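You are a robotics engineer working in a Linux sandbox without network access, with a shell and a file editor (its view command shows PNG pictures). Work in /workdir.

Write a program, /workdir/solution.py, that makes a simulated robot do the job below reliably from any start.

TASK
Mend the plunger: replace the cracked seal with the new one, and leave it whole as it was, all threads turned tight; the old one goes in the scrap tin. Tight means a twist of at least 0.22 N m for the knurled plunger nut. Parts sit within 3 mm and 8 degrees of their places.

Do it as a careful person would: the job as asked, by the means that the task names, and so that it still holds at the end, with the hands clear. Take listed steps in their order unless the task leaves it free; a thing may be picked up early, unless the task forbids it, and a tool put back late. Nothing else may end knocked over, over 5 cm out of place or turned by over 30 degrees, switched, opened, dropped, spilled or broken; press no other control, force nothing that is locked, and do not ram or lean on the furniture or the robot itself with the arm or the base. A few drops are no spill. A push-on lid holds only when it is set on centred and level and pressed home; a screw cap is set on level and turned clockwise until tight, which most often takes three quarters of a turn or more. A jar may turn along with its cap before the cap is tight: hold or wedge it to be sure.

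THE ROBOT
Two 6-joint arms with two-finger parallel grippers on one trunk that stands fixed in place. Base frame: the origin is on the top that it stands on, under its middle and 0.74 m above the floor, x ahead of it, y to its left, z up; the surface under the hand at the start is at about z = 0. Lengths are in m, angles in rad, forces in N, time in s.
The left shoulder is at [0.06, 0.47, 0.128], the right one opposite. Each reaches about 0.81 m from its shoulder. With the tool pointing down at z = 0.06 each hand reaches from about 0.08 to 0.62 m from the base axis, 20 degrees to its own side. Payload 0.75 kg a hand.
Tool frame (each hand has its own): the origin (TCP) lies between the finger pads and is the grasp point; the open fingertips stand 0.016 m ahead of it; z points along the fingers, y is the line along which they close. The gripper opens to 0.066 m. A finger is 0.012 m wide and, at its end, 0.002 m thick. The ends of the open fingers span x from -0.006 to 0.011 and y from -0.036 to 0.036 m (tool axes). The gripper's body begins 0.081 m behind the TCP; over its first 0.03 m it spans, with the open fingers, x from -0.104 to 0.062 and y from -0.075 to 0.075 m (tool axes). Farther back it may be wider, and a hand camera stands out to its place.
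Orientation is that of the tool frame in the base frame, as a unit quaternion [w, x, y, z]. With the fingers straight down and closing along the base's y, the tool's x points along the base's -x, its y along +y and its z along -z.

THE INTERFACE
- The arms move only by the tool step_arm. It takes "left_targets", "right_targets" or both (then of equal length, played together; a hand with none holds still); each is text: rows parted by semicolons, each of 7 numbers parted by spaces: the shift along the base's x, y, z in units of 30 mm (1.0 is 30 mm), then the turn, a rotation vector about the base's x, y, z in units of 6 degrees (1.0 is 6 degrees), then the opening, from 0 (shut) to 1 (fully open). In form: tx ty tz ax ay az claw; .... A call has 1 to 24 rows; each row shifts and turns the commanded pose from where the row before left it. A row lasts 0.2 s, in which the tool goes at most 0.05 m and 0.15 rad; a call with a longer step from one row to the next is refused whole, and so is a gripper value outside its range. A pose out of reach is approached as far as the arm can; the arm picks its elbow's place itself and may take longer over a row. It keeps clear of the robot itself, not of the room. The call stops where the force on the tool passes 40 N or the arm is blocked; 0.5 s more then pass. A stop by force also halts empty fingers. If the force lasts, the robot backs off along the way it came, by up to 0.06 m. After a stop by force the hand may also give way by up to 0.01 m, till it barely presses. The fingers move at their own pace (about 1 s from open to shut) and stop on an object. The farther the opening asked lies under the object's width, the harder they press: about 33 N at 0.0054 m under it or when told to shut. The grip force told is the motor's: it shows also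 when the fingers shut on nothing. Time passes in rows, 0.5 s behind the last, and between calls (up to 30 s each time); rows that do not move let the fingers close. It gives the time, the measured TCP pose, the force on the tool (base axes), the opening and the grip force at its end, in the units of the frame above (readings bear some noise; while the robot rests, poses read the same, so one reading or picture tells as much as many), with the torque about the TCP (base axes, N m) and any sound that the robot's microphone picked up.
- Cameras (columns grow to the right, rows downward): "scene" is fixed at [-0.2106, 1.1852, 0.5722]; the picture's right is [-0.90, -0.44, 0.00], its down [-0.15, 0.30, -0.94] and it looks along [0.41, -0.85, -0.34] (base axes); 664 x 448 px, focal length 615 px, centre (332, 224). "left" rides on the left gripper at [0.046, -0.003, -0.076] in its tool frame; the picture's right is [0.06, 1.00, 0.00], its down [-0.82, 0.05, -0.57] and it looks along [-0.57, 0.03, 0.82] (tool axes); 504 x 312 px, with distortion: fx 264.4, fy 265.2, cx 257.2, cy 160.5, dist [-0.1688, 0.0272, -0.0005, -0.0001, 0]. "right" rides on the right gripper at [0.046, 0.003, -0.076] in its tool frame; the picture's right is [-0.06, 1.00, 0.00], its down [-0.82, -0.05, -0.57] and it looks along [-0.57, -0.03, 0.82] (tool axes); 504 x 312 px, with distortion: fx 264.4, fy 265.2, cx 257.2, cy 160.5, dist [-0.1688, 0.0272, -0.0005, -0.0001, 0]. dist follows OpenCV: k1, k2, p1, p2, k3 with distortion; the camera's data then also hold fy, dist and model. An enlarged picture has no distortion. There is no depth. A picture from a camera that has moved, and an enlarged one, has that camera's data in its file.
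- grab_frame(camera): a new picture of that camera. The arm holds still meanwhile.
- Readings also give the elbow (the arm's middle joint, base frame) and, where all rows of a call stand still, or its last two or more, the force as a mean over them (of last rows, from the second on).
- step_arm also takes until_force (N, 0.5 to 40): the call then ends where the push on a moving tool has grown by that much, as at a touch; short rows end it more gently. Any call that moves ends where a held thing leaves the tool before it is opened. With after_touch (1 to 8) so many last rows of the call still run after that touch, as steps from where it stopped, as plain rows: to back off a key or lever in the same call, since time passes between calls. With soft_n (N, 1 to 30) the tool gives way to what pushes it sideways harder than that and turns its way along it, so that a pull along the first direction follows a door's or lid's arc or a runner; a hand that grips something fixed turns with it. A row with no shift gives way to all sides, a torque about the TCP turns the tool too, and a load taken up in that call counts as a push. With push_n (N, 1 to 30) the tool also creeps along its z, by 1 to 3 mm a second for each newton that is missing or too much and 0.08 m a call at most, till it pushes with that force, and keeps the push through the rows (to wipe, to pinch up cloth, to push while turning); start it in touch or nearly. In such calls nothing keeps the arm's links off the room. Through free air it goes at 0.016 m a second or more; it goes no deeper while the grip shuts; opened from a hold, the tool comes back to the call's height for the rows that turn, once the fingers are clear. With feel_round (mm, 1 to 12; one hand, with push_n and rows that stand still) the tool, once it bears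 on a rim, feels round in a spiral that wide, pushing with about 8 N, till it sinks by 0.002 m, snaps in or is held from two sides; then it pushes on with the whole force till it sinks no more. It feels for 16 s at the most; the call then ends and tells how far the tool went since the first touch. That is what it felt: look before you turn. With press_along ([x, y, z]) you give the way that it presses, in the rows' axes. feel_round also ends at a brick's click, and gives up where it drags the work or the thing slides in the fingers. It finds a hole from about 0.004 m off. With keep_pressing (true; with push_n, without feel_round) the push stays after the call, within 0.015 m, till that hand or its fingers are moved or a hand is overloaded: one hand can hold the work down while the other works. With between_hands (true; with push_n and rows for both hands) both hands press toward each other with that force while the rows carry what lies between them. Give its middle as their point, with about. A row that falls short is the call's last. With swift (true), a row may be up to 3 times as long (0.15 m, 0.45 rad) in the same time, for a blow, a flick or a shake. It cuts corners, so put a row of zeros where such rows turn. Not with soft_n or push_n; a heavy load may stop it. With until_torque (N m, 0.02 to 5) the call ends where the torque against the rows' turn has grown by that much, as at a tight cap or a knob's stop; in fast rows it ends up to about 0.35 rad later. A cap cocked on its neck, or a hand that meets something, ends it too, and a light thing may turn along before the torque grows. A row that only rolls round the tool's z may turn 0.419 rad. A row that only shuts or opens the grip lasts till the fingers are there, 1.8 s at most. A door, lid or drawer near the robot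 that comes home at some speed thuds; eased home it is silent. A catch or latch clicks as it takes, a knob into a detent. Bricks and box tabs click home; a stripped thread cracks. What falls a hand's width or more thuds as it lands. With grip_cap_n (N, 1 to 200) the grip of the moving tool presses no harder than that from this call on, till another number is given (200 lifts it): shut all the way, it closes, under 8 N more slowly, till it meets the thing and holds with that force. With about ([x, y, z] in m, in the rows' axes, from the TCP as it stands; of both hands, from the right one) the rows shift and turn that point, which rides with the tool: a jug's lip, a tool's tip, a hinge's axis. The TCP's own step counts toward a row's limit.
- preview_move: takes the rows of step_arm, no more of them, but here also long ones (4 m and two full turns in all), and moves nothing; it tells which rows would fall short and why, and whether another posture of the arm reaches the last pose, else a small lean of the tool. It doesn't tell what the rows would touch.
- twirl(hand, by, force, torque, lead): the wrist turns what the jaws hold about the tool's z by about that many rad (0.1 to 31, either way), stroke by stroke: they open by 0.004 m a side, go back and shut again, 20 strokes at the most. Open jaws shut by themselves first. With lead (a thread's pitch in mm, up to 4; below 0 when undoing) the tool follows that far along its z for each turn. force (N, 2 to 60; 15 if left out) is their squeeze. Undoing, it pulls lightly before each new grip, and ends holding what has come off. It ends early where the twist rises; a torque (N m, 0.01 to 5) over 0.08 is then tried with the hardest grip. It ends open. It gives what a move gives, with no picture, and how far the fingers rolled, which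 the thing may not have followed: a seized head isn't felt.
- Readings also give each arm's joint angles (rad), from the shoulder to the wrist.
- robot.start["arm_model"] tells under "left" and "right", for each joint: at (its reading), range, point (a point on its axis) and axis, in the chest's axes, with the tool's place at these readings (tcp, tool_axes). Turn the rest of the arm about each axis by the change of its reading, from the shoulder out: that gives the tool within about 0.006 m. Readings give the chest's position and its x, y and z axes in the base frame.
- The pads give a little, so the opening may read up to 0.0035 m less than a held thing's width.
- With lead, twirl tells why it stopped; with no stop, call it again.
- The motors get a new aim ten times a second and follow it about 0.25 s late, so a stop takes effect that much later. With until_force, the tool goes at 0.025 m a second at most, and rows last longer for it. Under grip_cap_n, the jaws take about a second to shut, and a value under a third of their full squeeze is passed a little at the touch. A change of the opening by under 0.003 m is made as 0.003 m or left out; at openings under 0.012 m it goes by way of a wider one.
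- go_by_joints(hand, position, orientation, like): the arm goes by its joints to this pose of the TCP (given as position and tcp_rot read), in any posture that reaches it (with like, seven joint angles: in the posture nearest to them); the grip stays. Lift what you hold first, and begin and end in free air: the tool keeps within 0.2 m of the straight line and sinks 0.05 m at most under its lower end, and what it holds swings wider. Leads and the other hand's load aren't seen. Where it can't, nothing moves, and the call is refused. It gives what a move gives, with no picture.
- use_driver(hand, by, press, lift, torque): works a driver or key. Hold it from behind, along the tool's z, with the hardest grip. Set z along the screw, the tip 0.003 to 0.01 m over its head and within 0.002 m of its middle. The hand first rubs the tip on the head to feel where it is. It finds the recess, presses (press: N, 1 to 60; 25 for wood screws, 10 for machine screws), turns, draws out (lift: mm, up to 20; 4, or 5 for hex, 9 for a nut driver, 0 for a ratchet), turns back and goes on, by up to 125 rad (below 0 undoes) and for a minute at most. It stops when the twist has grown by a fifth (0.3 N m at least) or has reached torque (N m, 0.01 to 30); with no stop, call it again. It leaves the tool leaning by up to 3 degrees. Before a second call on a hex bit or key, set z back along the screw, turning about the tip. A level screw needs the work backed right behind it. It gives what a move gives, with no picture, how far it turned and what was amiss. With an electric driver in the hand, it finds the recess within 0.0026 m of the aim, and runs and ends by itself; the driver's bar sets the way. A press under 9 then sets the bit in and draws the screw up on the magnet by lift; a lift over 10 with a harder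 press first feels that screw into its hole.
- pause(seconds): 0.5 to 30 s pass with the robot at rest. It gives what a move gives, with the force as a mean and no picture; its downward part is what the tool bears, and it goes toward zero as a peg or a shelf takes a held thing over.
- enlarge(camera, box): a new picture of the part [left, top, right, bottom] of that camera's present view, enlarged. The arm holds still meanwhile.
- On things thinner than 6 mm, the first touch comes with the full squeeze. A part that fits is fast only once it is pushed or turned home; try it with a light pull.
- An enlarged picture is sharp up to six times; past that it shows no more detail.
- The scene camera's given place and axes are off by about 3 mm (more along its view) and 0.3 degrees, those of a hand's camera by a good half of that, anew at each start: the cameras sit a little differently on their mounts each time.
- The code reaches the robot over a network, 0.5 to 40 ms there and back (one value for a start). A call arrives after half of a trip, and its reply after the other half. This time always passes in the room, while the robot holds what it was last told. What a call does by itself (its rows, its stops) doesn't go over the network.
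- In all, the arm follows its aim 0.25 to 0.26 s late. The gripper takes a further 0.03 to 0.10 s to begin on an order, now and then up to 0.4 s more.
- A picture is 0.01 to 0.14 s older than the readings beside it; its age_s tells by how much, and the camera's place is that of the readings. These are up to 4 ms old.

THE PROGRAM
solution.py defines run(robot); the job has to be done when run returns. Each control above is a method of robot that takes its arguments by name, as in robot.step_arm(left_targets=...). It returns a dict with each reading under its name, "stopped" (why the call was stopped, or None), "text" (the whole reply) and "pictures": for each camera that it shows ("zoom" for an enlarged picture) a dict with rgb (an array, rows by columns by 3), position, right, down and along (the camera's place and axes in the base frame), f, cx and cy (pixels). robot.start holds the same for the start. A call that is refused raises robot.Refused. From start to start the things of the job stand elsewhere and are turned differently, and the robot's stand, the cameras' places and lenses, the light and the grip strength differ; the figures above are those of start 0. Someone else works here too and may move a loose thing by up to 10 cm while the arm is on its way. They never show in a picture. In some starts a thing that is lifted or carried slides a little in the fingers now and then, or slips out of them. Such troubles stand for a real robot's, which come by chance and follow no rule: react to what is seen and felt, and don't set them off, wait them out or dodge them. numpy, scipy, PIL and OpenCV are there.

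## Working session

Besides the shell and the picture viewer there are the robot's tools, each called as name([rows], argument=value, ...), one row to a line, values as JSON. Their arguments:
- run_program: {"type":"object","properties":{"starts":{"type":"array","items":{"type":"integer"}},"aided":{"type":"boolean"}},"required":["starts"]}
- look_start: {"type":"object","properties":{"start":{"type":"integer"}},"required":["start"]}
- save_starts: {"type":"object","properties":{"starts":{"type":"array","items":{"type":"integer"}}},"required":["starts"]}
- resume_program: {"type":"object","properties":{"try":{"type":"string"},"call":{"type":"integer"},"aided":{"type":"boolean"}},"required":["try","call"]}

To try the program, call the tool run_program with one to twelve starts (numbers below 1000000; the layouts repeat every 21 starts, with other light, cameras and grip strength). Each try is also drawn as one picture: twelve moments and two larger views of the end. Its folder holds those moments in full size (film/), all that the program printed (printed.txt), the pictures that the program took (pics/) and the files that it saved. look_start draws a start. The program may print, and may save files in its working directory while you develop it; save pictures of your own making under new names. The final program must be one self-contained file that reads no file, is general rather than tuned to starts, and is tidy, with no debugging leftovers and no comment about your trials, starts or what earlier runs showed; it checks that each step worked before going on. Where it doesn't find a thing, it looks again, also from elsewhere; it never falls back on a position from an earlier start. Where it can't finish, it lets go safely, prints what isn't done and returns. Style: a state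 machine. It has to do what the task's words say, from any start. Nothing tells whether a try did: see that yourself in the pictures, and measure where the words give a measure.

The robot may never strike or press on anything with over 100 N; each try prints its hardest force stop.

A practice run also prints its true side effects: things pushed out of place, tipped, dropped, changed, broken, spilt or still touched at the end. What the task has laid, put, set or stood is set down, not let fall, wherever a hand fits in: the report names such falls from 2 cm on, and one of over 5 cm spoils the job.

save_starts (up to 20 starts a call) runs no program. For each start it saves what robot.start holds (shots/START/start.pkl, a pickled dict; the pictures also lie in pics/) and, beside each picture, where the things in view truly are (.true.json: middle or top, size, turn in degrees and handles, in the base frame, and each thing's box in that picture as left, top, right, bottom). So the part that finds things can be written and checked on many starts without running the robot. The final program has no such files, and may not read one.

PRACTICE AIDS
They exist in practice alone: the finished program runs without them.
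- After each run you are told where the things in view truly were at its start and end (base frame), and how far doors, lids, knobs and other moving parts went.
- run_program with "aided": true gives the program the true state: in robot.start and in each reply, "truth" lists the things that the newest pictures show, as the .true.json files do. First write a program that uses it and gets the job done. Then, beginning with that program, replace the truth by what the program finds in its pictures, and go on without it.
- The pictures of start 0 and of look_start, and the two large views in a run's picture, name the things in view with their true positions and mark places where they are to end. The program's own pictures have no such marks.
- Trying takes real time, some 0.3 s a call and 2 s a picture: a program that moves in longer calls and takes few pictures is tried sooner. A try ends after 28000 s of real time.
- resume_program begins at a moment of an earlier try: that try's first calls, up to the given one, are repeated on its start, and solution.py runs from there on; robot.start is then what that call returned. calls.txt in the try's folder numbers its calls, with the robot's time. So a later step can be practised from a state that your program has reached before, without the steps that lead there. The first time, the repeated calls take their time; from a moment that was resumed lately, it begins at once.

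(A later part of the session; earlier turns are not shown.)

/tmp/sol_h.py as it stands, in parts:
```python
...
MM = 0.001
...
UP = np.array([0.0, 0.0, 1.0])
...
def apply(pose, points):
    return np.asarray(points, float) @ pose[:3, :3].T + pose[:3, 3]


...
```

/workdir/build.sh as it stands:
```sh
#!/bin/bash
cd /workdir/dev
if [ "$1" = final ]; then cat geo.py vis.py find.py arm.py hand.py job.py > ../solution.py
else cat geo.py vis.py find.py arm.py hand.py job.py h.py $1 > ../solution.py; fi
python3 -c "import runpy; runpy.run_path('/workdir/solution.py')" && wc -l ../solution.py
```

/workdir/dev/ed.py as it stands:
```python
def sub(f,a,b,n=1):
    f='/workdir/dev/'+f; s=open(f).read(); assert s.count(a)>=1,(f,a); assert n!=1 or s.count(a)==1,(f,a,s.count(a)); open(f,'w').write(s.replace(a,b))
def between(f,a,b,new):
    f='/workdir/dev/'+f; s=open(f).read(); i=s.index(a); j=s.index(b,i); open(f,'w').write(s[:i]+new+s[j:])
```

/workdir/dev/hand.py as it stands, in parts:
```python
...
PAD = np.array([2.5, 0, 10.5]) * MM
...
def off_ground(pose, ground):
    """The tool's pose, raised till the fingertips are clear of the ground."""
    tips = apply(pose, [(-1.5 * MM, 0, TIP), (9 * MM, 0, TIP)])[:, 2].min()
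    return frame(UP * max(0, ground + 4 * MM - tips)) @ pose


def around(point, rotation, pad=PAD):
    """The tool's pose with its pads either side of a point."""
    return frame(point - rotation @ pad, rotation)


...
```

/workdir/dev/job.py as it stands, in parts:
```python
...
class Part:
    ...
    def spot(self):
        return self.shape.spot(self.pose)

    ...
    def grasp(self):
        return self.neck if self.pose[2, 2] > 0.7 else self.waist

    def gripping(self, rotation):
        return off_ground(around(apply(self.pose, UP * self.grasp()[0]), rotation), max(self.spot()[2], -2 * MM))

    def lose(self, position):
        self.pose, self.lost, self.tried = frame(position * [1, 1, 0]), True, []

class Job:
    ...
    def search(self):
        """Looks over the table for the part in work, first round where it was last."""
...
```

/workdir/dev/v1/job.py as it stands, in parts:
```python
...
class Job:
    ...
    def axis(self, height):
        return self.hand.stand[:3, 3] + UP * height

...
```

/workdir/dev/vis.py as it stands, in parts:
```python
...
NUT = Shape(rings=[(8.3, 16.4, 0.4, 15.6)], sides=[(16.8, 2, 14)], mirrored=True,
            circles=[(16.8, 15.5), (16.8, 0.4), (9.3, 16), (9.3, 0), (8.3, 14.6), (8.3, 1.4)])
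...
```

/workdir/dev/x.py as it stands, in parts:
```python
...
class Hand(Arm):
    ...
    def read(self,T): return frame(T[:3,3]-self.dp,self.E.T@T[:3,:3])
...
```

run_program(starts=[979741,751965,115503,147907,984056,302336,463122,131286,141122,804459,645267,119695])

```text
start 979741: the program ran to its end; ended at 495 s after 425 calls; force stops 0; side effects: none; picture: runs/059_start979741/film.png
truly, at the start (base frame, m): plunger stand middle [0.408, 0.081, 0.065], turned -74.0 degrees; seal middle [0.435, 0.417, 0.017], turned -175.0 degrees; brass spacer middle [0.408, 0.081, 0.073], turned -74.0 degrees; seal middle [0.408, 0.081, 0.094], turned -74.0 degrees; brass follower middle [0.408, 0.081, 0.102], turned -74.0 degrees; knurled plunger nut middle [0.408, 0.081, 0.123], turned -74.0 degrees; cracked seal middle [0.408, 0.081, 0.064], turned -74.0 degrees; scrap tin top [0.35, -0.104, 0.004], turned -76.0 degrees; scrap tin middle [0.35, -0.104, 0.018], turned -76.0 degrees; plunger leaflet middle [0.611, 0.118, 0.133], turned -91.0 degrees; plunger parts board middle [0.329, 0.389, 0.008], turned -91.0 degrees
truly, at the end (base frame, m): plunger stand middle [0.408, 0.081, 0.065], turned -74.0 degrees; seal middle [0.408, 0.081, 0.064], turned -155.0 degrees; brass spacer middle [0.408, 0.081, 0.073], turned -89.0 degrees; seal middle [0.408, 0.081, 0.094], turned -92.0 degrees; brass follower middle [0.408, 0.081, 0.102], turned -75.0 degrees; knurled plunger nut middle [0.408, 0.081, 0.123], turned 145.0 degrees; cracked seal middle [0.349, -0.107, 0.012], turned -44.0 degrees; scrap tin top [0.35, -0.104, 0.004], turned -76.0 degrees; plunger parts board middle [0.329, 0.389, 0.008], turned -91.0 degrees; brown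 shorts middle [0.311, -0.482, 0.032], its own corners (two of the hem, then the upper outer ends) [[0.268, -0.443, 0.001], [0.288, -0.55, 0.001], [0.316, -0.561, 0.023], [0.225, -0.45, 0.001]], the middle of its top edge [0.324, -0.562, 0.051], 21% lying open; scrap tin middle [0.35, -0.104, 0.018], turned -76.0 degrees
Done: the new seal is in, the nut is tight and the cracked seal lies in the tin.

start 751965: the program ran to its end; ended at 498 s after 431 calls; force stops 0; side effects: none; picture: runs/059_start751965/film.png
truly, at the start (base frame, m): plunger stand middle [0.394, 0.06, 0.065], turned -102.0 degrees; seal middle [0.384, 0.421, 0.017], turned 71.0 degrees; brass spacer middle [0.394, 0.06, 0.073], turned -102.0 degrees; seal middle [0.394, 0.06, 0.094], turned -102.0 degrees; brass follower middle [0.394, 0.06, 0.102], turned -102.0 degrees; knurled plunger nut middle [0.394, 0.06, 0.123], turned -102.0 degrees; cracked seal middle [0.394, 0.06, 0.064], turned -102.0 degrees; scrap tin top [0.329, -0.133, 0.004], turned -69.0 degrees; scrap tin middle [0.329, -0.133, 0.018], turned -69.0 degrees; plunger parts board middle [0.328, 0.341, 0.008], turned -91.0 degrees; plunger leaflet middle [0.621, 0.075, 0.133], turned -90.0 degrees
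truly, at the end (base frame, m): plunger stand middle [0.394, 0.061, 0.065], turned -102.0 degrees; seal middle [0.395, 0.061, 0.064], turned 76.0 degrees; brass spacer middle [0.394, 0.06, 0.073], turned -115.0 degrees; seal middle [0.394, 0.061, 0.094], turned -118.0 degrees; brass follower middle [0.394, 0.061, 0.102], turned -102.0 degrees; knurled plunger nut middle [0.394, 0.061, 0.123], turned 32.0 degrees; cracked seal middle [0.328, -0.133, 0.012], turned -83.0 degrees; scrap tin top [0.329, -0.133, 0.004], turned -69.0 degrees; plunger parts board middle [0.328, 0.341, 0.008], turned -91.0 degrees; brown shorts middle [0.311, -0.532, 0.032], its own corners (two of the hem, then the upper outer ends) [[0.268, -0.493, 0.001], [0.288, -0.6, 0.001], [0.316, -0.611, 0.023], [0.225, -0.5, 0.001]], the middle of its top edge [0.324, -0.612, 0.051], 21% lying open; scrap tin middle [0.329, -0.133, 0.018], turned -69.0 degrees
Done: the new seal is in, the nut is tight and the cracked seal lies in the tin.

start 115503: the program ran to its end; ended at 500 s after 442 calls; force stops 0; side effects: none; picture: runs/059_start115503/film.png
truly, at the start (base frame, m): plunger stand middle [0.403, 0.125, 0.065], turned -84.0 degrees; seal middle [0.389, 0.424, 0.017], turned 136.0 degrees; brass spacer middle [0.403, 0.125, 0.073], turned -84.0 degrees; seal middle [0.403, 0.125, 0.094], turned -84.0 degrees; brass follower middle [0.403, 0.125, 0.102], turned -84.0 degrees; knurled plunger nut middle [0.403, 0.125, 0.123], turned -84.0 degrees; cracked seal middle [0.403, 0.125, 0.064], turned -84.0 degrees; scrap tin top [0.355, -0.09, 0.004], turned -96.0 degrees; scrap tin middle [0.355, -0.09, 0.018], turned -96.0 degrees; plunger parts board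 middle [0.333, 0.39, 0.008], turned -90.0 degrees; plunger leaflet middle [0.615, 0.129, 0.133], turned -91.0 degrees
truly, at the end (base frame, m): plunger stand middle [0.403, 0.125, 0.065], turned -85.0 degrees; seal middle [0.403, 0.125, 0.064], turned 154.0 degrees; brass spacer middle [0.403, 0.125, 0.073], turned -119.0 degrees; seal middle [0.402, 0.125, 0.094], turned -86.0 degrees; brass follower middle [0.403, 0.125, 0.102], turned -97.0 degrees; knurled plunger nut middle [0.403, 0.125, 0.123], turned -41.0 degrees; cracked seal middle [0.355, -0.093, 0.012], turned -57.0 degrees; scrap tin top [0.355, -0.09, 0.004], turned -96.0 degrees; plunger parts board middle [0.333, 0.39, 0.008], turned -90.0 degrees; brown shorts middle [0.311, -0.482, 0.032], its own corners (two of the hem, then the upper outer ends) [[0.268, -0.443, 0.001], [0.288, -0.55, 0.001], [0.316, -0.561, 0.023], [0.225, -0.45, 0.001]], the middle of its top edge [0.325, -0.562, 0.051], 21% lying open; scrap tin middle [0.355, -0.09, 0.018], turned -96.0 degrees
Done: the new seal is in, the nut is tight and the cracked seal lies in the tin.

start 147907: the program ran to its end; ended at 518 s after 456 calls; force stops 0; side effects: none; picture: runs/059_start147907/film.png
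truly, at the start (base frame, m): plunger stand middle [0.397, 0.11, 0.065], turned -98.0 degrees; seal middle [0.393, 0.371, 0.017], turned 90.0 degrees; brass spacer middle [0.397, 0.11, 0.073], turned -98.0 degrees; seal middle [0.397, 0.11, 0.094], turned -98.0 degrees; brass follower middle [0.397, 0.11, 0.102], turned -98.0 degrees; knurled plunger nut middle [0.397, 0.11, 0.123], turned -98.0 degrees; cracked seal middle [0.397, 0.11, 0.064], turned -98.0 degrees; scrap tin top [0.341, -0.084, 0.004], turned -70.0 degrees; scrap tin middle [0.341, -0.084, 0.018], turned -70.0 degrees; plunger parts board middle [0.325, 0.382, 0.008], turned -93.0 degrees; plunger leaflet middle [0.61, 0.114, 0.133], turned -91.0 degrees
truly, at the end (base frame, m): plunger stand middle [0.395, 0.109, 0.065], turned -99.0 degrees; seal middle [0.395, 0.108, 0.064], turned 103.0 degrees; brass spacer middle [0.395, 0.109, 0.073], turned -111.0 degrees; seal middle [0.395, 0.108, 0.094], turned -120.0 degrees; brass follower middle [0.395, 0.109, 0.102], turned -116.0 degrees; knurled plunger nut middle [0.395, 0.109, 0.123], turned -60.0 degrees; cracked seal middle [0.341, -0.086, 0.012], turned -67.0 degrees; scrap tin top [0.341, -0.084, 0.004], turned -70.0 degrees; plunger parts board middle [0.325, 0.382, 0.008], turned -93.0 degrees; brown shorts middle [0.311, -0.482, 0.032], its own corners (two of the hem, then the upper outer ends) [[0.268, -0.443, 0.001], [0.288, -0.55, 0.001], [0.316, -0.561, 0.023], [0.225, -0.45, 0.001]], the middle of its top edge [0.325, -0.562, 0.051], 21% lying open; scrap tin middle [0.341, -0.084, 0.018], turned -70.0 degrees
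Done: the new seal is in, the nut is tight and the cracked seal lies in the tin.

start 984056: the program ran to its end; ended at 499 s after 456 calls; force stops 0; side effects: none; picture: runs/059_start984056/film.png
truly, at the start (base frame, m): plunger stand middle [0.402, 0.124, 0.065], turned -75.0 degrees; seal middle [0.329, 0.393, 0.017], turned 80.0 degrees; brass spacer middle [0.402, 0.124, 0.073], turned -75.0 degrees; seal middle [0.402, 0.124, 0.094], turned -75.0 degrees; brass follower middle [0.402, 0.124, 0.102], turned -75.0 degrees; knurled plunger nut middle [0.402, 0.124, 0.123], turned -75.0 degrees; cracked seal middle [0.402, 0.124, 0.064], turned -75.0 degrees; scrap tin top [0.399, -0.09, 0.004], turned -58.0 degrees; scrap tin middle [0.399, -0.09, 0.018], turned -58.0 degrees; plunger leaflet middle [0.618, 0.086, 0.133], turned -91.0 degrees; plunger parts board middle [0.334, 0.436, 0.008], turned -90.0 degrees
truly, at the end (base frame, m): plunger stand middle [0.402, 0.124, 0.065], turned -75.0 degrees; seal middle [0.402, 0.124, 0.064], turned 95.0 degrees; brass spacer middle [0.402, 0.124, 0.073], turned -91.0 degrees; seal middle [0.401, 0.124, 0.094], turned -90.0 degrees; brass follower middle [0.401, 0.124, 0.102], turned -81.0 degrees; knurled plunger nut middle [0.402, 0.124, 0.123], turned 101.0 degrees; cracked seal middle [0.399, -0.089, 0.012], turned -54.0 degrees; scrap tin top [0.399, -0.09, 0.004], turned -58.0 degrees; plunger parts board middle [0.334, 0.436, 0.008], turned -90.0 degrees; brown shorts middle [0.311, -0.482, 0.032], its own corners (two of the hem, then the upper outer ends) [[0.268, -0.443, 0.001], [0.288, -0.55, 0.001], [0.316, -0.561, 0.023], [0.225, -0.45, 0.001]], the middle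 of its top edge [0.324, -0.562, 0.051], 21% lying open; scrap tin middle [0.399, -0.09, 0.018], turned -58.0 degrees
Done: the new seal is in, the nut is tight and the cracked seal lies in the tin.

start 302336: the program ran to its end; ended at 557 s after 447 calls; force stops 0; side effects: none; picture: runs/059_start302336/film.png
truly, at the start (base frame, m): plunger stand middle [0.409, 0.186, 0.065], turned -106.0 degrees; seal middle [0.443, 0.551, 0.017], turned -164.0 degrees; brass spacer middle [0.409, 0.186, 0.073], turned -106.0 degrees; seal middle [0.409, 0.186, 0.094], turned -106.0 degrees; brass follower middle [0.409, 0.186, 0.102], turned -106.0 degrees; knurled plunger nut middle [0.409, 0.186, 0.123], turned -106.0 degrees; cracked seal middle [0.409, 0.186, 0.064], turned -106.0 degrees; scrap tin top [0.332, 0.006, 0.004], turned -101.0 degrees; brown shorts middle [0.311, -0.382, 0.032], its own corners (two of the hem, then the upper outer ends) [[0.268, -0.343, 0.001], [0.288, -0.45, 0.001], [0.316, -0.461, 0.023], [0.225, -0.35, 0.001]], the middle of its top edge [0.324, -0.462, 0.051], 21% lying open; plunger leaflet middle [0.613, 0.22, 0.133], turned -90.0 degrees; plunger parts board middle [0.333, 0.517, 0.008], turned -90.0 degrees; scrap tin middle [0.332, 0.006, 0.018], turned -101.0 degrees
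truly, at the end (base frame, m): plunger stand middle [0.409, 0.186, 0.065], turned -106.0 degrees; seal middle [0.41, 0.185, 0.064], turned -145.0 degrees; brass spacer middle [0.409, 0.186, 0.073], turned -120.0 degrees; seal middle [0.41, 0.185, 0.094], turned -107.0 degrees; brass follower middle [0.409, 0.186, 0.102], turned -119.0 degrees; knurled plunger nut middle [0.409, 0.186, 0.123], turned 74.0 degrees; cracked seal middle [0.333, 0.008, 0.012], turned -77.0 degrees; scrap tin top [0.332, 0.006, 0.004], turned -101.0 degrees; plunger parts board middle [0.333, 0.517, 0.008], turned -90.0 degrees; brown shorts middle [0.311, -0.382, 0.032], its own corners (two of the hem, then the upper outer ends) [[0.268, -0.343, 0.001], [0.288, -0.45, 0.001], [0.316, -0.461, 0.023], [0.225, -0.35, 0.001]], the middle of its top edge [0.324, -0.462, 0.051], 21% lying open; plunger leaflet middle [0.613, 0.22, 0.133], turned -90.0 degrees; scrap tin middle [0.332, 0.006, 0.018], turned -101.0 degrees
Setback in put_aside: stopped in row 10 (left hand): the held thing left the tool; the commanded pose is now the measured one
Done: the new seal is in, the nut is tight and the cracked seal lies in the tin.

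start 463122: the program ran to its end; ended at 497 s after 433 calls; force stops 0; side effects: none; picture: runs/059_start463122/film.png
truly, at the start (base frame, m): plunger stand middle [0.407, 0.142, 0.065], turned -100.0 degrees; seal middle [0.432, 0.482, 0.017], turned 159.0 degrees; brass spacer middle [0.407, 0.142, 0.073], turned -100.0 degrees; seal middle [0.407, 0.142, 0.094], turned -100.0 degrees; brass follower middle [0.407, 0.142, 0.102], turned -100.0 degrees; knurled plunger nut middle [0.407, 0.142, 0.123], turned -100.0 degrees; cracked seal middle [0.407, 0.142, 0.064], turned -100.0 degrees; scrap tin top [0.364, -0.084, 0.004], turned -85.0 degrees; scrap tin middle [0.364, -0.084, 0.018], turned -85.0 degrees; plunger parts board middle [0.329, 0.436, 0.008], turned -92.0 degrees; plunger leaflet middle [0.613, 0.12, 0.133], turned -90.0 degrees
truly, at the end (base frame, m): plunger stand middle [0.407, 0.142, 0.065], turned -100.0 degrees; seal middle [0.407, 0.141, 0.064], turned -157.0 degrees; brass spacer middle [0.407, 0.141, 0.073], turned -116.0 degrees; seal middle [0.408, 0.141, 0.094], turned -117.0 degrees; brass follower middle [0.408, 0.141, 0.102], turned -90.0 degrees; knurled plunger nut middle [0.407, 0.142, 0.123], turned 98.0 degrees; cracked seal middle [0.366, -0.084, 0.012], turned -76.0 degrees; scrap tin top [0.364, -0.084, 0.004], turned -85.0 degrees; plunger parts board middle [0.329, 0.436, 0.008], turned -92.0 degrees; brown shorts middle [0.311, -0.482, 0.032], its own corners (two of the hem, then the upper outer ends) [[0.268, -0.443, 0.001], [0.288, -0.55, 0.001], [0.316, -0.561, 0.023], [0.225, -0.45, 0.001]], the middle of its top edge [0.325, -0.562, 0.051], 21% lying open; scrap tin middle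 [0.364, -0.084, 0.018], turned -85.0 degrees
Done: the new seal is in, the nut is tight and the cracked seal lies in the tin.

start 131286: the program ran to its end; ended at 515 s after 461 calls; force stops 0; side effects: none; picture: runs/059_start131286/film.png
truly, at the start (base frame, m): plunger stand middle [0.399, 0.144, 0.065], turned -107.0 degrees; seal middle [0.383, 0.35, 0.017], turned 178.0 degrees; brass spacer middle [0.399, 0.144, 0.073], turned -107.0 degrees; seal middle [0.399, 0.144, 0.094], turned -107.0 degrees; brass follower middle [0.399, 0.144, 0.102], turned -107.0 degrees; knurled plunger nut middle [0.399, 0.144, 0.123], turned -107.0 degrees; cracked seal middle [0.399, 0.144, 0.064], turned -107.0 degrees; scrap tin top [0.424, -0.061, 0.004], turned -98.0 degrees; scrap tin middle [0.424, -0.061, 0.018], turned -98.0 degrees; plunger parts board middle [0.333, 0.39, 0.008], turned -90.0 degrees; plunger leaflet middle [0.621, 0.097, 0.133], turned -90.0 degrees
truly, at the end (base frame, m): plunger stand middle [0.399, 0.144, 0.065], turned -107.0 degrees; seal middle [0.399, 0.143, 0.064], turned -158.0 degrees; brass spacer middle [0.399, 0.144, 0.073], turned -122.0 degrees; seal middle [0.4, 0.144, 0.094], turned -139.0 degrees; brass follower middle [0.4, 0.144, 0.102], turned -118.0 degrees; knurled plunger nut middle [0.399, 0.144, 0.123], turned 90.0 degrees; cracked seal middle [0.427, -0.058, 0.012], turned -87.0 degrees; scrap tin top [0.424, -0.061, 0.004], turned -98.0 degrees; plunger parts board middle [0.333, 0.39, 0.008], turned -90.0 degrees; brown shorts middle [0.311, -0.482, 0.032], its own corners (two of the hem, then the upper outer ends) [[0.268, -0.443, 0.001], [0.288, -0.55, 0.001], [0.316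, -0.561, 0.023], [0.225, -0.45, 0.001]], the middle of its top edge [0.324, -0.562, 0.051], 21% lying open; filter bowl middle [0.321, 0.485, -0.162], turned -90.0 degrees; scrap tin middle [0.424, -0.061, 0.018], turned -98.0 degrees
Done: the new seal is in, the nut is tight and the cracked seal lies in the tin.

start 141122: the program ran to its end; ended at 511 s after 434 calls; force stops 0; side effects: none; picture: runs/059_start141122/film.png
truly, at the start (base frame, m): plunger stand middle [0.388, 0.065, 0.065], turned -118.0 degrees; seal middle [0.438, 0.37, 0.017], turned 121.0 degrees; brass spacer middle [0.388, 0.065, 0.073], turned -118.0 degrees; seal middle [0.388, 0.065, 0.094], turned -118.0 degrees; brass follower middle [0.388, 0.065, 0.102], turned -118.0 degrees; knurled plunger nut middle [0.388, 0.065, 0.123], turned -118.0 degrees; cracked seal middle [0.388, 0.065, 0.064], turned -118.0 degrees; scrap tin top [0.362, -0.118, 0.004], turned -85.0 degrees; scrap tin middle [0.362, -0.118, 0.018], turned -85.0 degrees; plunger parts board middle [0.333, 0.34, 0.008], turned -90.0 degrees; plunger leaflet middle [0.619, 0.074, 0.133], turned -89.0 degrees
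truly, at the end (base frame, m): plunger stand middle [0.388, 0.065, 0.065], turned -118.0 degrees; seal middle [0.388, 0.065, 0.064], turned 144.0 degrees; brass spacer middle [0.388, 0.065, 0.073], turned -137.0 degrees; seal middle [0.388, 0.065, 0.094], turned -138.0 degrees; brass follower middle [0.388, 0.065, 0.102], turned -125.0 degrees; knurled plunger nut middle [0.388, 0.065, 0.123], turned 60.0 degrees; cracked seal middle [0.362, -0.118, 0.012], turned -106.0 degrees; scrap tin top [0.362, -0.118, 0.004], turned -85.0 degrees; plunger parts board middle [0.333, 0.34, 0.008], turned -90.0 degrees; brown shorts middle [0.311, -0.532, 0.032], its own corners (two of the hem, then the upper outer ends) [[0.268, -0.493, 0.001], [0.288, -0.6, 0.001], [0.316, -0.611, 0.023], [0.225, -0.5, 0.001]], the middle of its top edge [0.324, -0.612, 0.051], 21% lying open; scrap tin middle [0.362, -0.118, 0.018], turned -85.0 degrees
Done: the new seal is in, the nut is tight and the cracked seal lies in the tin.

start 804459: the program ran to its end; ended at 461 s after 400 calls; force stops 0; side effects: none; picture: runs/059_start804459/film.png
truly, at the start (base frame, m): plunger stand middle [0.381, 0.123, 0.065], turned -97.0 degrees; seal middle [0.367, 0.441, 0.017], turned -112.0 degrees; brass spacer middle [0.381, 0.123, 0.073], turned -97.0 degrees; seal middle [0.381, 0.123, 0.094], turned -97.0 degrees; brass follower middle [0.381, 0.123, 0.102], turned -97.0 degrees; knurled plunger nut middle [0.381, 0.123, 0.123], turned -97.0 degrees; cracked seal middle [0.381, 0.123, 0.064], turned -97.0 degrees; scrap tin top [0.353, -0.104, 0.004], turned -84.0 degrees; scrap tin middle [0.353, -0.104, 0.018], turned -84.0 degrees; plunger parts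 board middle [0.333, 0.39, 0.008], turned -90.0 degrees; plunger leaflet middle [0.617, 0.124, 0.133], turned -89.0 degrees
truly, at the end (base frame, m): plunger stand middle [0.381, 0.123, 0.065], turned -97.0 degrees; seal middle [0.381, 0.122, 0.064], turned -85.0 degrees; brass spacer middle [0.381, 0.122, 0.073], turned -127.0 degrees; seal middle [0.381, 0.122, 0.094], turned -96.0 degrees; brass follower middle [0.382, 0.123, 0.102], turned -111.0 degrees; knurled plunger nut middle [0.381, 0.123, 0.123], turned -41.0 degrees; cracked seal middle [0.355, -0.105, 0.012], turned -68.0 degrees; scrap tin top [0.353, -0.104, 0.004], turned -84.0 degrees; plunger parts board middle [0.333, 0.39, 0.008], turned -90.0 degrees; brown shorts middle [0.311, -0.482, 0.032], its own corners (two of the hem, then the upper outer ends) [[0.268, -0.443, 0.001], [0.288, -0.55, 0.001], [0.316, -0.561, 0.023], [0.225, -0.45, 0.001]], the middle of its top edge [0.324, -0.562, 0.051], 21% lying open; scrap tin middle [0.353, -0.104, 0.018], turned -84.0 degrees; filter bowl middle [0.321, 0.485, -0.162], turned -90.0 degrees
Done: the new seal is in, the nut is tight and the cracked seal lies in the tin.

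start 645267: the program ran to its end; ended at 475 s after 411 calls; force stops 0; side effects: none; picture: runs/059_start645267/film.png
truly, at the start (base frame, m): plunger stand middle [0.397, 0.114, 0.065], turned -64.0 degrees; seal middle [0.325, 0.449, 0.017], turned 119.0 degrees; brass spacer middle [0.397, 0.114, 0.073], turned -64.0 degrees; seal middle [0.397, 0.114, 0.094], turned -64.0 degrees; brass follower middle [0.397, 0.114, 0.102], turned -64.0 degrees; knurled plunger nut middle [0.397, 0.114, 0.123], turned -64.0 degrees; cracked seal middle [0.397, 0.114, 0.064], turned -64.0 degrees; scrap tin top [0.381, -0.098, 0.004], turned -115.0 degrees; scrap tin middle [0.381, -0.098, 0.018], turned -115.0 degrees; plunger parts board middle [0.333, 0.39, 0.008], turned -90.0 degrees; plunger leaflet middle [0.621, 0.088, 0.133], turned -90.0 degrees
truly, at the end (base frame, m): plunger stand middle [0.397, 0.113, 0.065], turned -64.0 degrees; seal middle [0.397, 0.113, 0.064], turned 137.0 degrees; brass spacer middle [0.397, 0.114, 0.073], turned -78.0 degrees; seal middle [0.397, 0.114, 0.094], turned -80.0 degrees; brass follower middle [0.397, 0.114, 0.102], turned -80.0 degrees; knurled plunger nut middle [0.397, 0.113, 0.123], turned 159.0 degrees; cracked seal middle [0.383, -0.097, 0.012], turned -39.0 degrees; scrap tin top [0.381, -0.098, 0.004], turned -115.0 degrees; plunger parts board middle [0.333, 0.39, 0.008], turned -90.0 degrees; brown shorts middle [0.311, -0.482, 0.032], its own corners (two of the hem, then the upper outer ends) [[0.268, -0.443, 0.001], [0.288, -0.55, 0.001], [0.316, -0.561, 0.023], [0.225, -0.45, 0.001]], the middle of its top edge [0.325, -0.562, 0.051], 21% lying open; scrap tin middle [0.381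, -0.098, 0.018], turned -115.0 degrees
Done: the new seal is in, the nut is tight and the cracked seal lies in the tin.

start 119695: the program ran to its end; ended at 490 s after 403 calls; force stops 0; side effects: none; picture: runs/059_start119695/film.png
truly, at the start (base frame, m): plunger stand middle [0.377, 0.131, 0.065], turned -109.0 degrees; seal middle [0.325, 0.399, 0.017], turned 32.0 degrees; brass spacer middle [0.377, 0.131, 0.073], turned -109.0 degrees; seal middle [0.377, 0.131, 0.094], turned -109.0 degrees; brass follower middle [0.377, 0.131, 0.102], turned -109.0 degrees; knurled plunger nut middle [0.377, 0.131, 0.123], turned -109.0 degrees; cracked seal middle [0.377, 0.131, 0.064], turned -109.0 degrees; scrap tin top [0.4, -0.066, 0.004], turned -73.0 degrees; scrap tin middle [0.4, -0.066, 0.018], turned -73.0 degrees; plunger parts board middle [0.334, 0.391, 0.008], turned -90.0 degrees; plunger leaflet middle [0.62, 0.125, 0.133], turned -90.0 degrees
truly, at the end (base frame, m): plunger stand middle [0.377, 0.131, 0.065], turned -109.0 degrees; seal middle [0.377, 0.131, 0.064], turned 58.0 degrees; brass spacer middle [0.378, 0.131, 0.073], turned -139.0 degrees; seal middle [0.377, 0.131, 0.094], turned -125.0 degrees; brass follower middle [0.377, 0.131, 0.102], turned -125.0 degrees; knurled plunger nut middle [0.377, 0.131, 0.123], turned -88.0 degrees; cracked seal middle [0.4, -0.065, 0.012], turned -95.0 degrees; scrap tin top [0.4, -0.066, 0.004], turned -73.0 degrees; plunger parts board middle [0.334, 0.391, 0.008], turned -90.0 degrees; brown shorts middle [0.311, -0.482, 0.032], its own corners (two of the hem, then the upper outer ends) [[0.268, -0.443, 0.001], [0.288, -0.55, 0.001], [0.316, -0.561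, 0.023], [0.225, -0.45, 0.001]], the middle of its top edge [0.325, -0.562, 0.051], 21% lying open; scrap tin middle [0.4, -0.066, 0.018], turned -73.0 degrees
Done: the new seal is in, the nut is tight and the cracked seal lies in the tin.
```

```bash
cd /workdir && cat > /tmp/ecc.py <<'E'
import glob,re,sys
import numpy as np
rows=[]
for f in sorted(glob.glob('/workdir/runs/*/out.txt')):
    run=int(f.split('/')[-2][:3])
    if run<int(sys.argv[1]): continue
    L=open(f).read().split('\n')
    for i,l in enumerate(L):
        if 'start_nut' in l and ('True' in l or 'False' in l):
            holds=[x for x in L[max(0,i-14):i] if ' hold ' in x]
            sights=[x for x in L[max(0,i-14):i] if ' sight ' in x and 'stand[' in x]
            takes=[x for x in L[:i] if 'take nut' in x]
            if not holds or len(sights)<2: continue
            num=lambda s:[float(v) for v in re.search(r'\[([^\]]*)\]',s[s.index(']')+1:]).group(1).split()]
            h=num(holds[-2] if len(holds)>1 else holds[-1])
            t=num(takes[-1]) if takes else [0,0,0]
            st=[np.array([float(v) for v in re.search(r'stand\[([^\]]*)\]',s).group(1).split(',')]) for s in sights]
            rows.append((f.split('/')[-2],t[0],h[0],h[2],np.linalg.norm(st[-1]-st[0]),'True' in l))
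for r in rows: print('%-20s take x %.1f hold x %.1f z %.1f drag %.0f %s'%r)
a=np.array([r[1:5] for r in rows]); print(a.mean(0),a.std(0))
E
python3 /tmp/ecc.py 39 | tail -90; cat dev/h.py | head -150
```

```text
039_start403899      take x 2.5 hold x 3.5 z 17.5 drag 1 True
039_start527282      take x 1.9 hold x 1.9 z 17.9 drag 0 True
039_start625713      take x 2.8 hold x 3.6 z 17.7 drag 0 True
053_start1           take x 2.3 hold x 2.5 z 17.3 drag 0 True
053_start11          take x 2.4 hold x 2.4 z 16.8 drag 0 False
053_start11          take x 2.4 hold x 1.6 z 19.3 drag 0 True
053_start13          take x 1.6 hold x 2.9 z 17.3 drag 0 True
053_start140         take x 2.6 hold x 2.9 z 17.3 drag 0 True
053_start2           take x 1.1 hold x 1.8 z 17.1 drag 0 True
053_start278115      take x 1.6 hold x 2.7 z 17.2 drag 0 True
053_start3           take x 1.7 hold x 1.2 z 17.1 drag 0 True
053_start4           take x 4.9 hold x 4.2 z 18.7 drag 0 True
053_start403899      take x 2.2 hold x 2.6 z 19.3 drag 0 True
053_start5           take x 4.2 hold x 4.5 z 18.7 drag 0 True
053_start625713      take x 1.2 hold x 3.2 z 17.0 drag 0 False
053_start9           take x 2.8 hold x 4.0 z 15.6 drag 0 True
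054_start1           take x 2.6 hold x 2.7 z 19.4 drag 0 True
054_start11          take x 3.7 hold x 4.7 z 19.2 drag 0 True
054_start13          take x 2.3 hold x 3.5 z 17.1 drag 3 True
054_start140         take x 2.0 hold x 2.5 z 17.7 drag 0 True
054_start2           take x 2.3 hold x 2.6 z 17.3 drag 0 True
054_start278115      take x 0.1 hold x 0.3 z 17.1 drag 0 True
054_start3           take x 1.6 hold x 1.5 z 17.4 drag 0 True
054_start4           take x 2.6 hold x 2.8 z 18.7 drag 1 True
054_start403899      take x 1.2 hold x 2.2 z 17.2 drag 0 True
054_start5           take x 2.2 hold x 3.4 z 18.2 drag 0 True
054_start625713      take x 1.3 hold x 2.0 z 16.9 drag 1 True
054_start9           take x 1.5 hold x 2.8 z 17.1 drag 0 True
056_start18          take x 2.2 hold x 2.3 z 18.8 drag 0 True
056_start39          take x 2.7 hold x 1.5 z 17.9 drag 0 True
056_start43404       take x 2.6 hold x 3.1 z 19.0 drag 0 True
056_start625713      take x 2.8 hold x 1.9 z 17.2 drag 0 False
056_start625713      take x 2.8 hold x 3.5 z 17.3 drag 2 True
057_start11          take x 3.0 hold x 3.6 z 17.7 drag 0 True
057_start13          take x 1.0 hold x 2.4 z 16.5 drag 0 True
057_start18          take x 1.2 hold x 0.4 z 18.6 drag 0 True
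057_start39          take x 2.0 hold x 1.3 z 18.0 drag 0 True
057_start43404       take x 0.3 hold x 1.6 z 19.7 drag 0 True
057_start625713      take x 2.2 hold x 5.1 z 17.8 drag 10 True
[ 2.16410256  2.64615385 17.78461538  0.48139821] [0.92167272 1.07652007 0.91133558 1.7018992 ]


# ================================================================ DEV HARNESS
import pickle, os, time, sys
STATES='survey choose search undo_nut lift_off put_aside fetch thread_on tighten put_in_tin recover finish give_up'.split()
np.set_printoptions(precision=1, suppress=True, linewidth=200)
LOG=[]; OUT=[]; DEV=dict(calls=0,truth=[],t=0,state='',pic=None,cap=1100,job=None); CALLS=[]
class Cap(BaseException): pass
def say(*a):
    OUT.append(f"[{DEV['calls']} {DEV['t']:.0f}s] "+' '.join(str(x) for x in a))
class Spy:
    def __init__(s,robot): s.r=robot; s.start=robot.start; s.Refused=robot.Refused
    def __getattr__(s,n):
        def call(**k):
            if DEV['t']>DEV['cap']: raise Cap()
            DEV['calls']+=1
            r=getattr(s.r,n)(**k)
            if r.get('pictures'): DEV['pic']=list(r['pictures'].values())[0]; DEV['truth']=r.get('truth') or []
            DEV['t']=r.get('time_s',DEV['t'])
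            ex=[l for l in r['text'].split('\n') if 'ound' in l or 'stopped' in l]
            if ex and n!='enlarge' and n!='grab_frame': say('  !!',ex)
            j=DEV['job']
            if j and n=='step_arm':
                h=j.hand.name; CALLS.append(f"[{DEV['calls']} {DEV['t']:.0f}s] {sys._getframe(3).f_code.co_name} {h[0]} rows {k[h+'_targets'].count(';')+1 if h+'_targets' in k else 0} {np.array(r[h+'_position'])*1000} q{np.round(r[h+'_joint angles'],2).tolist()} F{np.array(r[h+'_contact_force'])} gap {r[h+'_finger_gap']*1000:.1f} T{np.round(r[h+'_wrist_torque'],2).tolist()} trim{j.hand.trim*1000}")
            return r
        return call
def tr(*names):
    return ' '.join(f"{t['name'][-6:]}{[round(c*1000) for c in t['centre']]}"+(f"t{t['tilt']}/{t.get('yaw')}" if t['tilt'] else '') for t in DEV['truth'] if 'centre' in t and any(n in t['name'] for n in names) and 'size' in t)
def hook(cls,name,after):
    f=getattr(cls,name)
    def g(self,*a,**k):
        r=f(self,*a,**k); after(self,r,*a,**k); return r
    g.__name__=name; setattr(cls,name,g)
_look=Hand.look
def look_(self,close=CLOSE):
    n=len(LOG); LOG.append(dict(tag=f"{DEV['state']} {DEV['calls']+1}",fits=[]))
    try: return _look(self,close)
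    finally:
        p=dict(DEV['pic']); p['jpg']=cv2.imencode('.png',np.asarray(p.pop('rgb')))[1]
        LOG[n].update(pic=p,pose=self.pose,place=self.place(),gap=self.gap,mount=self.mount,truth=DEV['truth'],hand=self.name,hold=self.hold,load=self.load and self.load.name,stand=self.stand,q=self.q)
Hand.look=look_
_best=best_fit
def best_fit(view,shape,poses,*a,**k):
    f=_best(view,shape,poses,*a,**k); DEV['fit']=f
    if LOG and hasattr(f,'marks'): LOG[-1]['fits'].append(dict(px=f.marks[0].astype(np.float32),found=f.found,pose=f.pose,start=poses[0],support=f.support,who=sys._getframe(1).f_code.co_name))
    return f
def note_fit(f,who):
    DEV['fit']=f
    if LOG and f is not None and hasattr(f,'marks'): LOG[-1]['fits'].append(dict(px=f.marks[0].astype(np.float32),found=f.found,pose=f.pose,start=f.prior,support=getattr(f,'merit',f.support),who=who))
_fs=fit_shape
def fit_shape(*a):
    f=_fs(*a)
    if sys._getframe(2).f_code.co_name=='candidates' or sys._getframe(1).f_code.co_name=='candidates': note_fit(f,'')
    return f
_acc=Job.accept
def acc_(j,v,p,f,least):
    r=_acc(j,v,p,f,least); note_fit(f,f'acc{least}'); DEV['m']=f.merit if f else 0; return r
Job.accept=acc_
def fs(): return f"s{DEV['fit'].support:.2f}/{DEV['fit'].count}" if DEV.get('fit') else 's-'
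def ax(j): return j.stand()[:3,3]
def tl(T): return f"t{np.degrees(np.arccos(np.clip(T[2,2],-1,1))):.0f}/{np.degrees(np.arctan2(T[1,2],T[0,2])):.0f}"
def tool(T): return f"{T[:3,3]*1000} yaw {np.degrees(np.arctan2(-T[0,1],T[1,1])):.0f} lean {np.degrees(tilt_of(T[:3,:3]@FLIP,np.arctan2(-T[0,1],T[1,1]))):.0f}"
hook(Hand,'inspect',lambda h,r,v: say('   hold',h.hold_seen,h.hold[:3,3]*1000,f'p{h.pitch()/DEG:.1f}',fs(),'gap',h.gap))
hook(Job,'sight',lambda j,r,v: say('   sight',r,fs(),j.hand.stand[:2,3]*1000,'rise',round(j.hand.rise*1000,1),j.hand.offsets[3:]/DEG,*(['foot',(j.foot()-ax(j))*1000] if j.hand.load else []),tr('stand',j.part.name.split()[-1] if j.hand.load else 'zzz')))
hook(Job,'on_rod',lambda j,r,v,p: say('   on_rod',p.name,r,(p.pose[:3,3]-ax(j))*1000,fs()))
def loc_(j,r,v,p):
    LOG[-1].update(part=p.name,result=r,part_pose=p.pose); say('   locate',p.name,r,p.spot()*1000,tl(p.pose),f"m{DEV['m']:.2f}",tr(p.name.split()[-1]))
hook(Job,'locate',loc_)
_loc=Job.locate
def loc2(j,v,p): LOG[-1].update(prior=p.pose); return _loc(j,v,p)
Job.locate=loc2
def cand_(j,r,v,p):
    LOG[-1].update(part=p.name,cands=r,others=[(o.name,o.pose) for o in j.loose() if o is not p and not o.lost],stack=[(o.name,o.height) for o in j.stack]); say('   candidates',p.name,[f"{T*1000}" for T in r],tr(p.name.split()[-1]))
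hook(Job,'candidates',cand_)
def id_(j,r,v,p,s):
    LOG[-1].update(part=p.name,result=r,part_pose=p.pose,spot=s); say('   identify',p.name,r,s*1000,*([p.spot()*1000,tl(p.pose)] if r else []),f"m{DEV['m']:.2f}")
hook(Job,'identify',id_)
hook(Job,'plan_grip',lambda j,r,p,h: r[1] is not None and abs(r[1][2,2])>0.999 and r[0] is h or say('   plan_grip',r[0].name,None if r[1] is None else tool(r[1])))
hook(Job,'find_stand',lambda j,r: say('   find_stand',j.hand.name,j.hand.stand[:2,3]*1000,fs(),j.hand.offsets[3:]/DEG,round(j.hand.rise*1000,1),tr('stand')))
hook(Job,'find_tin',lambda j,r: say('   find_tin',j.tin[:2,3]*1000,tr('tin')))
hook(Job,'sight_tin',lambda j,r,*a: say('   sight_tin',r,fs(),DEV['fit'].doubt[:2]*1000,None if j.tin is None else j.tin[:2,3]*1000,tr('tin')))
_sd=Job.set_down
def sd_(j,rest):
    p=j.hand.load; say('   rest',p.shape.spot(rest)*1000,tl(rest),'tool',tool(j.hand.carrying(rest)),'room',round(j.room_at(p.shape.spot(rest),p)*1000)); _sd(j,rest)
Job.set_down=sd_
hook(Job,'slip_over',lambda j,r: say('   slip_over',r,(j.foot()-ax(j))*1000,j.hand.lead()*1000))
hook(Job,'start_nut',lambda j,r: say('   start_nut',r,(j.foot()-ax(j))*1000))
hook(Job,'pull_tight',lambda j,r: say('   pull_tight',r))
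hook(Hand,'take',lambda h,r,p: say('   take',p.name,h.hold[:3,3]*1000,f'p{h.pitch()/DEG:.0f}',h.gap,h.reply[h.name+'_finger_force']))
_rel=Hand.release
def rel_(h):
    say('   release',h.load.name,h.load.shape.spot(h.place()@h.hold)*1000,tl(h.place()@h.hold),'lead',h.lead()*1000); _rel(h)
Hand.release=rel_
hook(Arm,'roll',lambda h,r,*a,**k: h.gap<.04 and say('   roll',round(h.q[5],2),'T',r[h.name+'_wrist_torque'][2],h.place()[:3,3]*1000))
_settle=Arm.settle
def settle_(h,goal,*a,**k):
    m=h.miss(goal)[:3]*1000; c=DEV['calls']; _settle(h,goal,*a,**k); say('   settle',m,'->',h.miss(goal)[:3]*1000,DEV['calls']-c)
Arm.settle=settle_
def freeze(o,memo):
    if isinstance(o,Spy): return ('@robot',)
    if isinstance(o,Shape): return ('@shape',[k for k,v in globals().items() if v is o][0])
    if isinstance(o,(Job,Hand,Part,Table)):
        if id(o) in memo: return ('@ref',id(o))
        memo[id(o)]=1; return ('@obj',id(o),type(o).__name__,{k:freeze(v,memo) for k,v in o.__dict__.items() if k!='reply'})
    if isinstance(o,list): return [freeze(v,memo) for v in o]
    return o
def thaw(o,memo,robot):
    if isinstance(o,list): return [thaw(v,memo,robot) for v in o]
    if isinstance(o,tuple) and o and isinstance(o[0],str):
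        if o[0]=='@robot': return robot
        if o[0]=='@shape': return globals()[o[1]]
        if o[0]=='@ref': return memo[o[1]]
        if o[0]=='@obj':
            x=memo[o[1]]=object.__new__(globals()[o[2]]); x.__dict__.update({k:thaw(v,memo,robot) for k,v in o[3].items()}); return x
    return o
CK={}
def state_wrap(name):
    f=getattr(Job,name)
    def g(self):
        DEV['state']=name
        if name!='choose':
            CK[DEV['calls']]=pickle.dumps((name,freeze(self,{}))); say(name.upper(),self.part and self.part.name)
        try: return f(self)
        except Exception as e: say('SETBACK',repr(e)); raise
    g.__name__=name; setattr(Job,name,g)
for _n in STATES: state_wrap(_n)
def run(robot):
    spy=Spy(robot); t0=time.process_time()
    try:
        if 'scene' in robot.start.get('pictures',{}) and robot.start.get('time_s',0)==0:
            job=Job(spy); state=job.survey; pickle.dump(robot.start,open('start.pkl','wb'))
        elif open('/workdir/dev/resume.txt').read().startswith('fresh'):
            spy.start=pickle.load(open('/workdir/shots/'+open('/workdir/dev/resume.txt').read().split()[1]+'/start.pkl','rb')); pickle.dump(spy.start,open('start.pkl','wb'))
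            job=Job(spy); job.stack.pop().lose(np.array([.33,.08,0])); state=job.survey
        else:
            d,c=open('/workdir/dev/resume.txt').read().split(); DEV['calls']=int(c)
            spy.start=pickle.load(open(f'/workdir/runs/{d}/start.pkl','rb')); pickle.dump(spy.start,open('start.pkl','wb'))
            name,fz=pickle.loads(pickle.load(open(f'/workdir/runs/{d}/ck.pkl','rb'))[int(c)]); job=thaw(fz,{},spy); state=getattr(job,name)
        DEV['job']=job
        if 'experiment' in globals(): experiment(job,state)
        else: job.run(state)
    except Cap: print('CAPPED'); say('CAPPED')
    finally:
        pickle.dump(LOG,open('log.pkl','wb')); pickle.dump(CK,open('ck.pkl','wb')); open('out.txt','w').write('\n'.join(OUT)+'\n'); open('moves.txt','w').write('\n'.join(CALLS)+'\n')
        print('cpu',round(time.process_time()-t0),'looks',len(LOG))
```

```bash
cd /workdir && cp dev/job.py keep/job_058.py && python3 - <<'E'
import sys; sys.path.insert(0,'dev')
from ed import sub
sub('job.py','''    def gripping(self, rotation):
        return off_ground(around(apply(self.pose, UP * self.grasp()[0]), rotation), max(self.spot()[2], -2 * MM))
''','''    def gripping(self, rotation):
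        """The tool's pose for a grip; the nut, which the wrist is to turn, is taken near the wrist's axis."""
        pad = PAD * [0.45 if self.shape is NUT else 1, 1, 1]
        return off_ground(around(apply(self.pose, UP * self.grasp()[0]), rotation, pad), max(self.spot()[2], -2 * MM))
''')
E
diff keep/job_058.py dev/job.py; cat dev/exp16.py | head -30; ./build.sh
```

```text
59c59,61
<         return off_ground(around(apply(self.pose, UP * self.grasp()[0]), rotation), max(self.spot()[2], -2 * MM))
---
>         """The tool's pose for a grip; the nut, which the wrist is to turn, is taken near the wrist's axis."""
>         pad = PAD * [0.45 if self.shape is NUT else 1, 1, 1]
>         return off_ground(around(apply(self.pose, UP * self.grasp()[0]), rotation, pad), max(self.spot()[2], -2 * MM))

ROWS=[]
_send=Arm.send
def send_(h,aims,*a,**k):
    try: return _send(h,aims,*a,**k)
    finally:
        ROWS.append(dict(call=DEV['calls'],state=DEV['state'],who=[sys._getframe(i).f_code.co_name for i in range(2,7)],hand=h.name,q=h.q,aim=np.array(aims[-1]),sag=h.sag(h.q),trim=h.trim,J=h.forward(h.q)[1],F=h.reply[h.name+'_contact_force'],T=h.reply[h.name+'_wrist_torque'],stopped=h.reply['stopped'],pos=h.pose[:3,3]))
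Arm.send=send_
def experiment(job,state):
    try: job.run(state)
    finally: pickle.dump(ROWS,open('rows.pkl','wb'))
1943 ../solution.py
```

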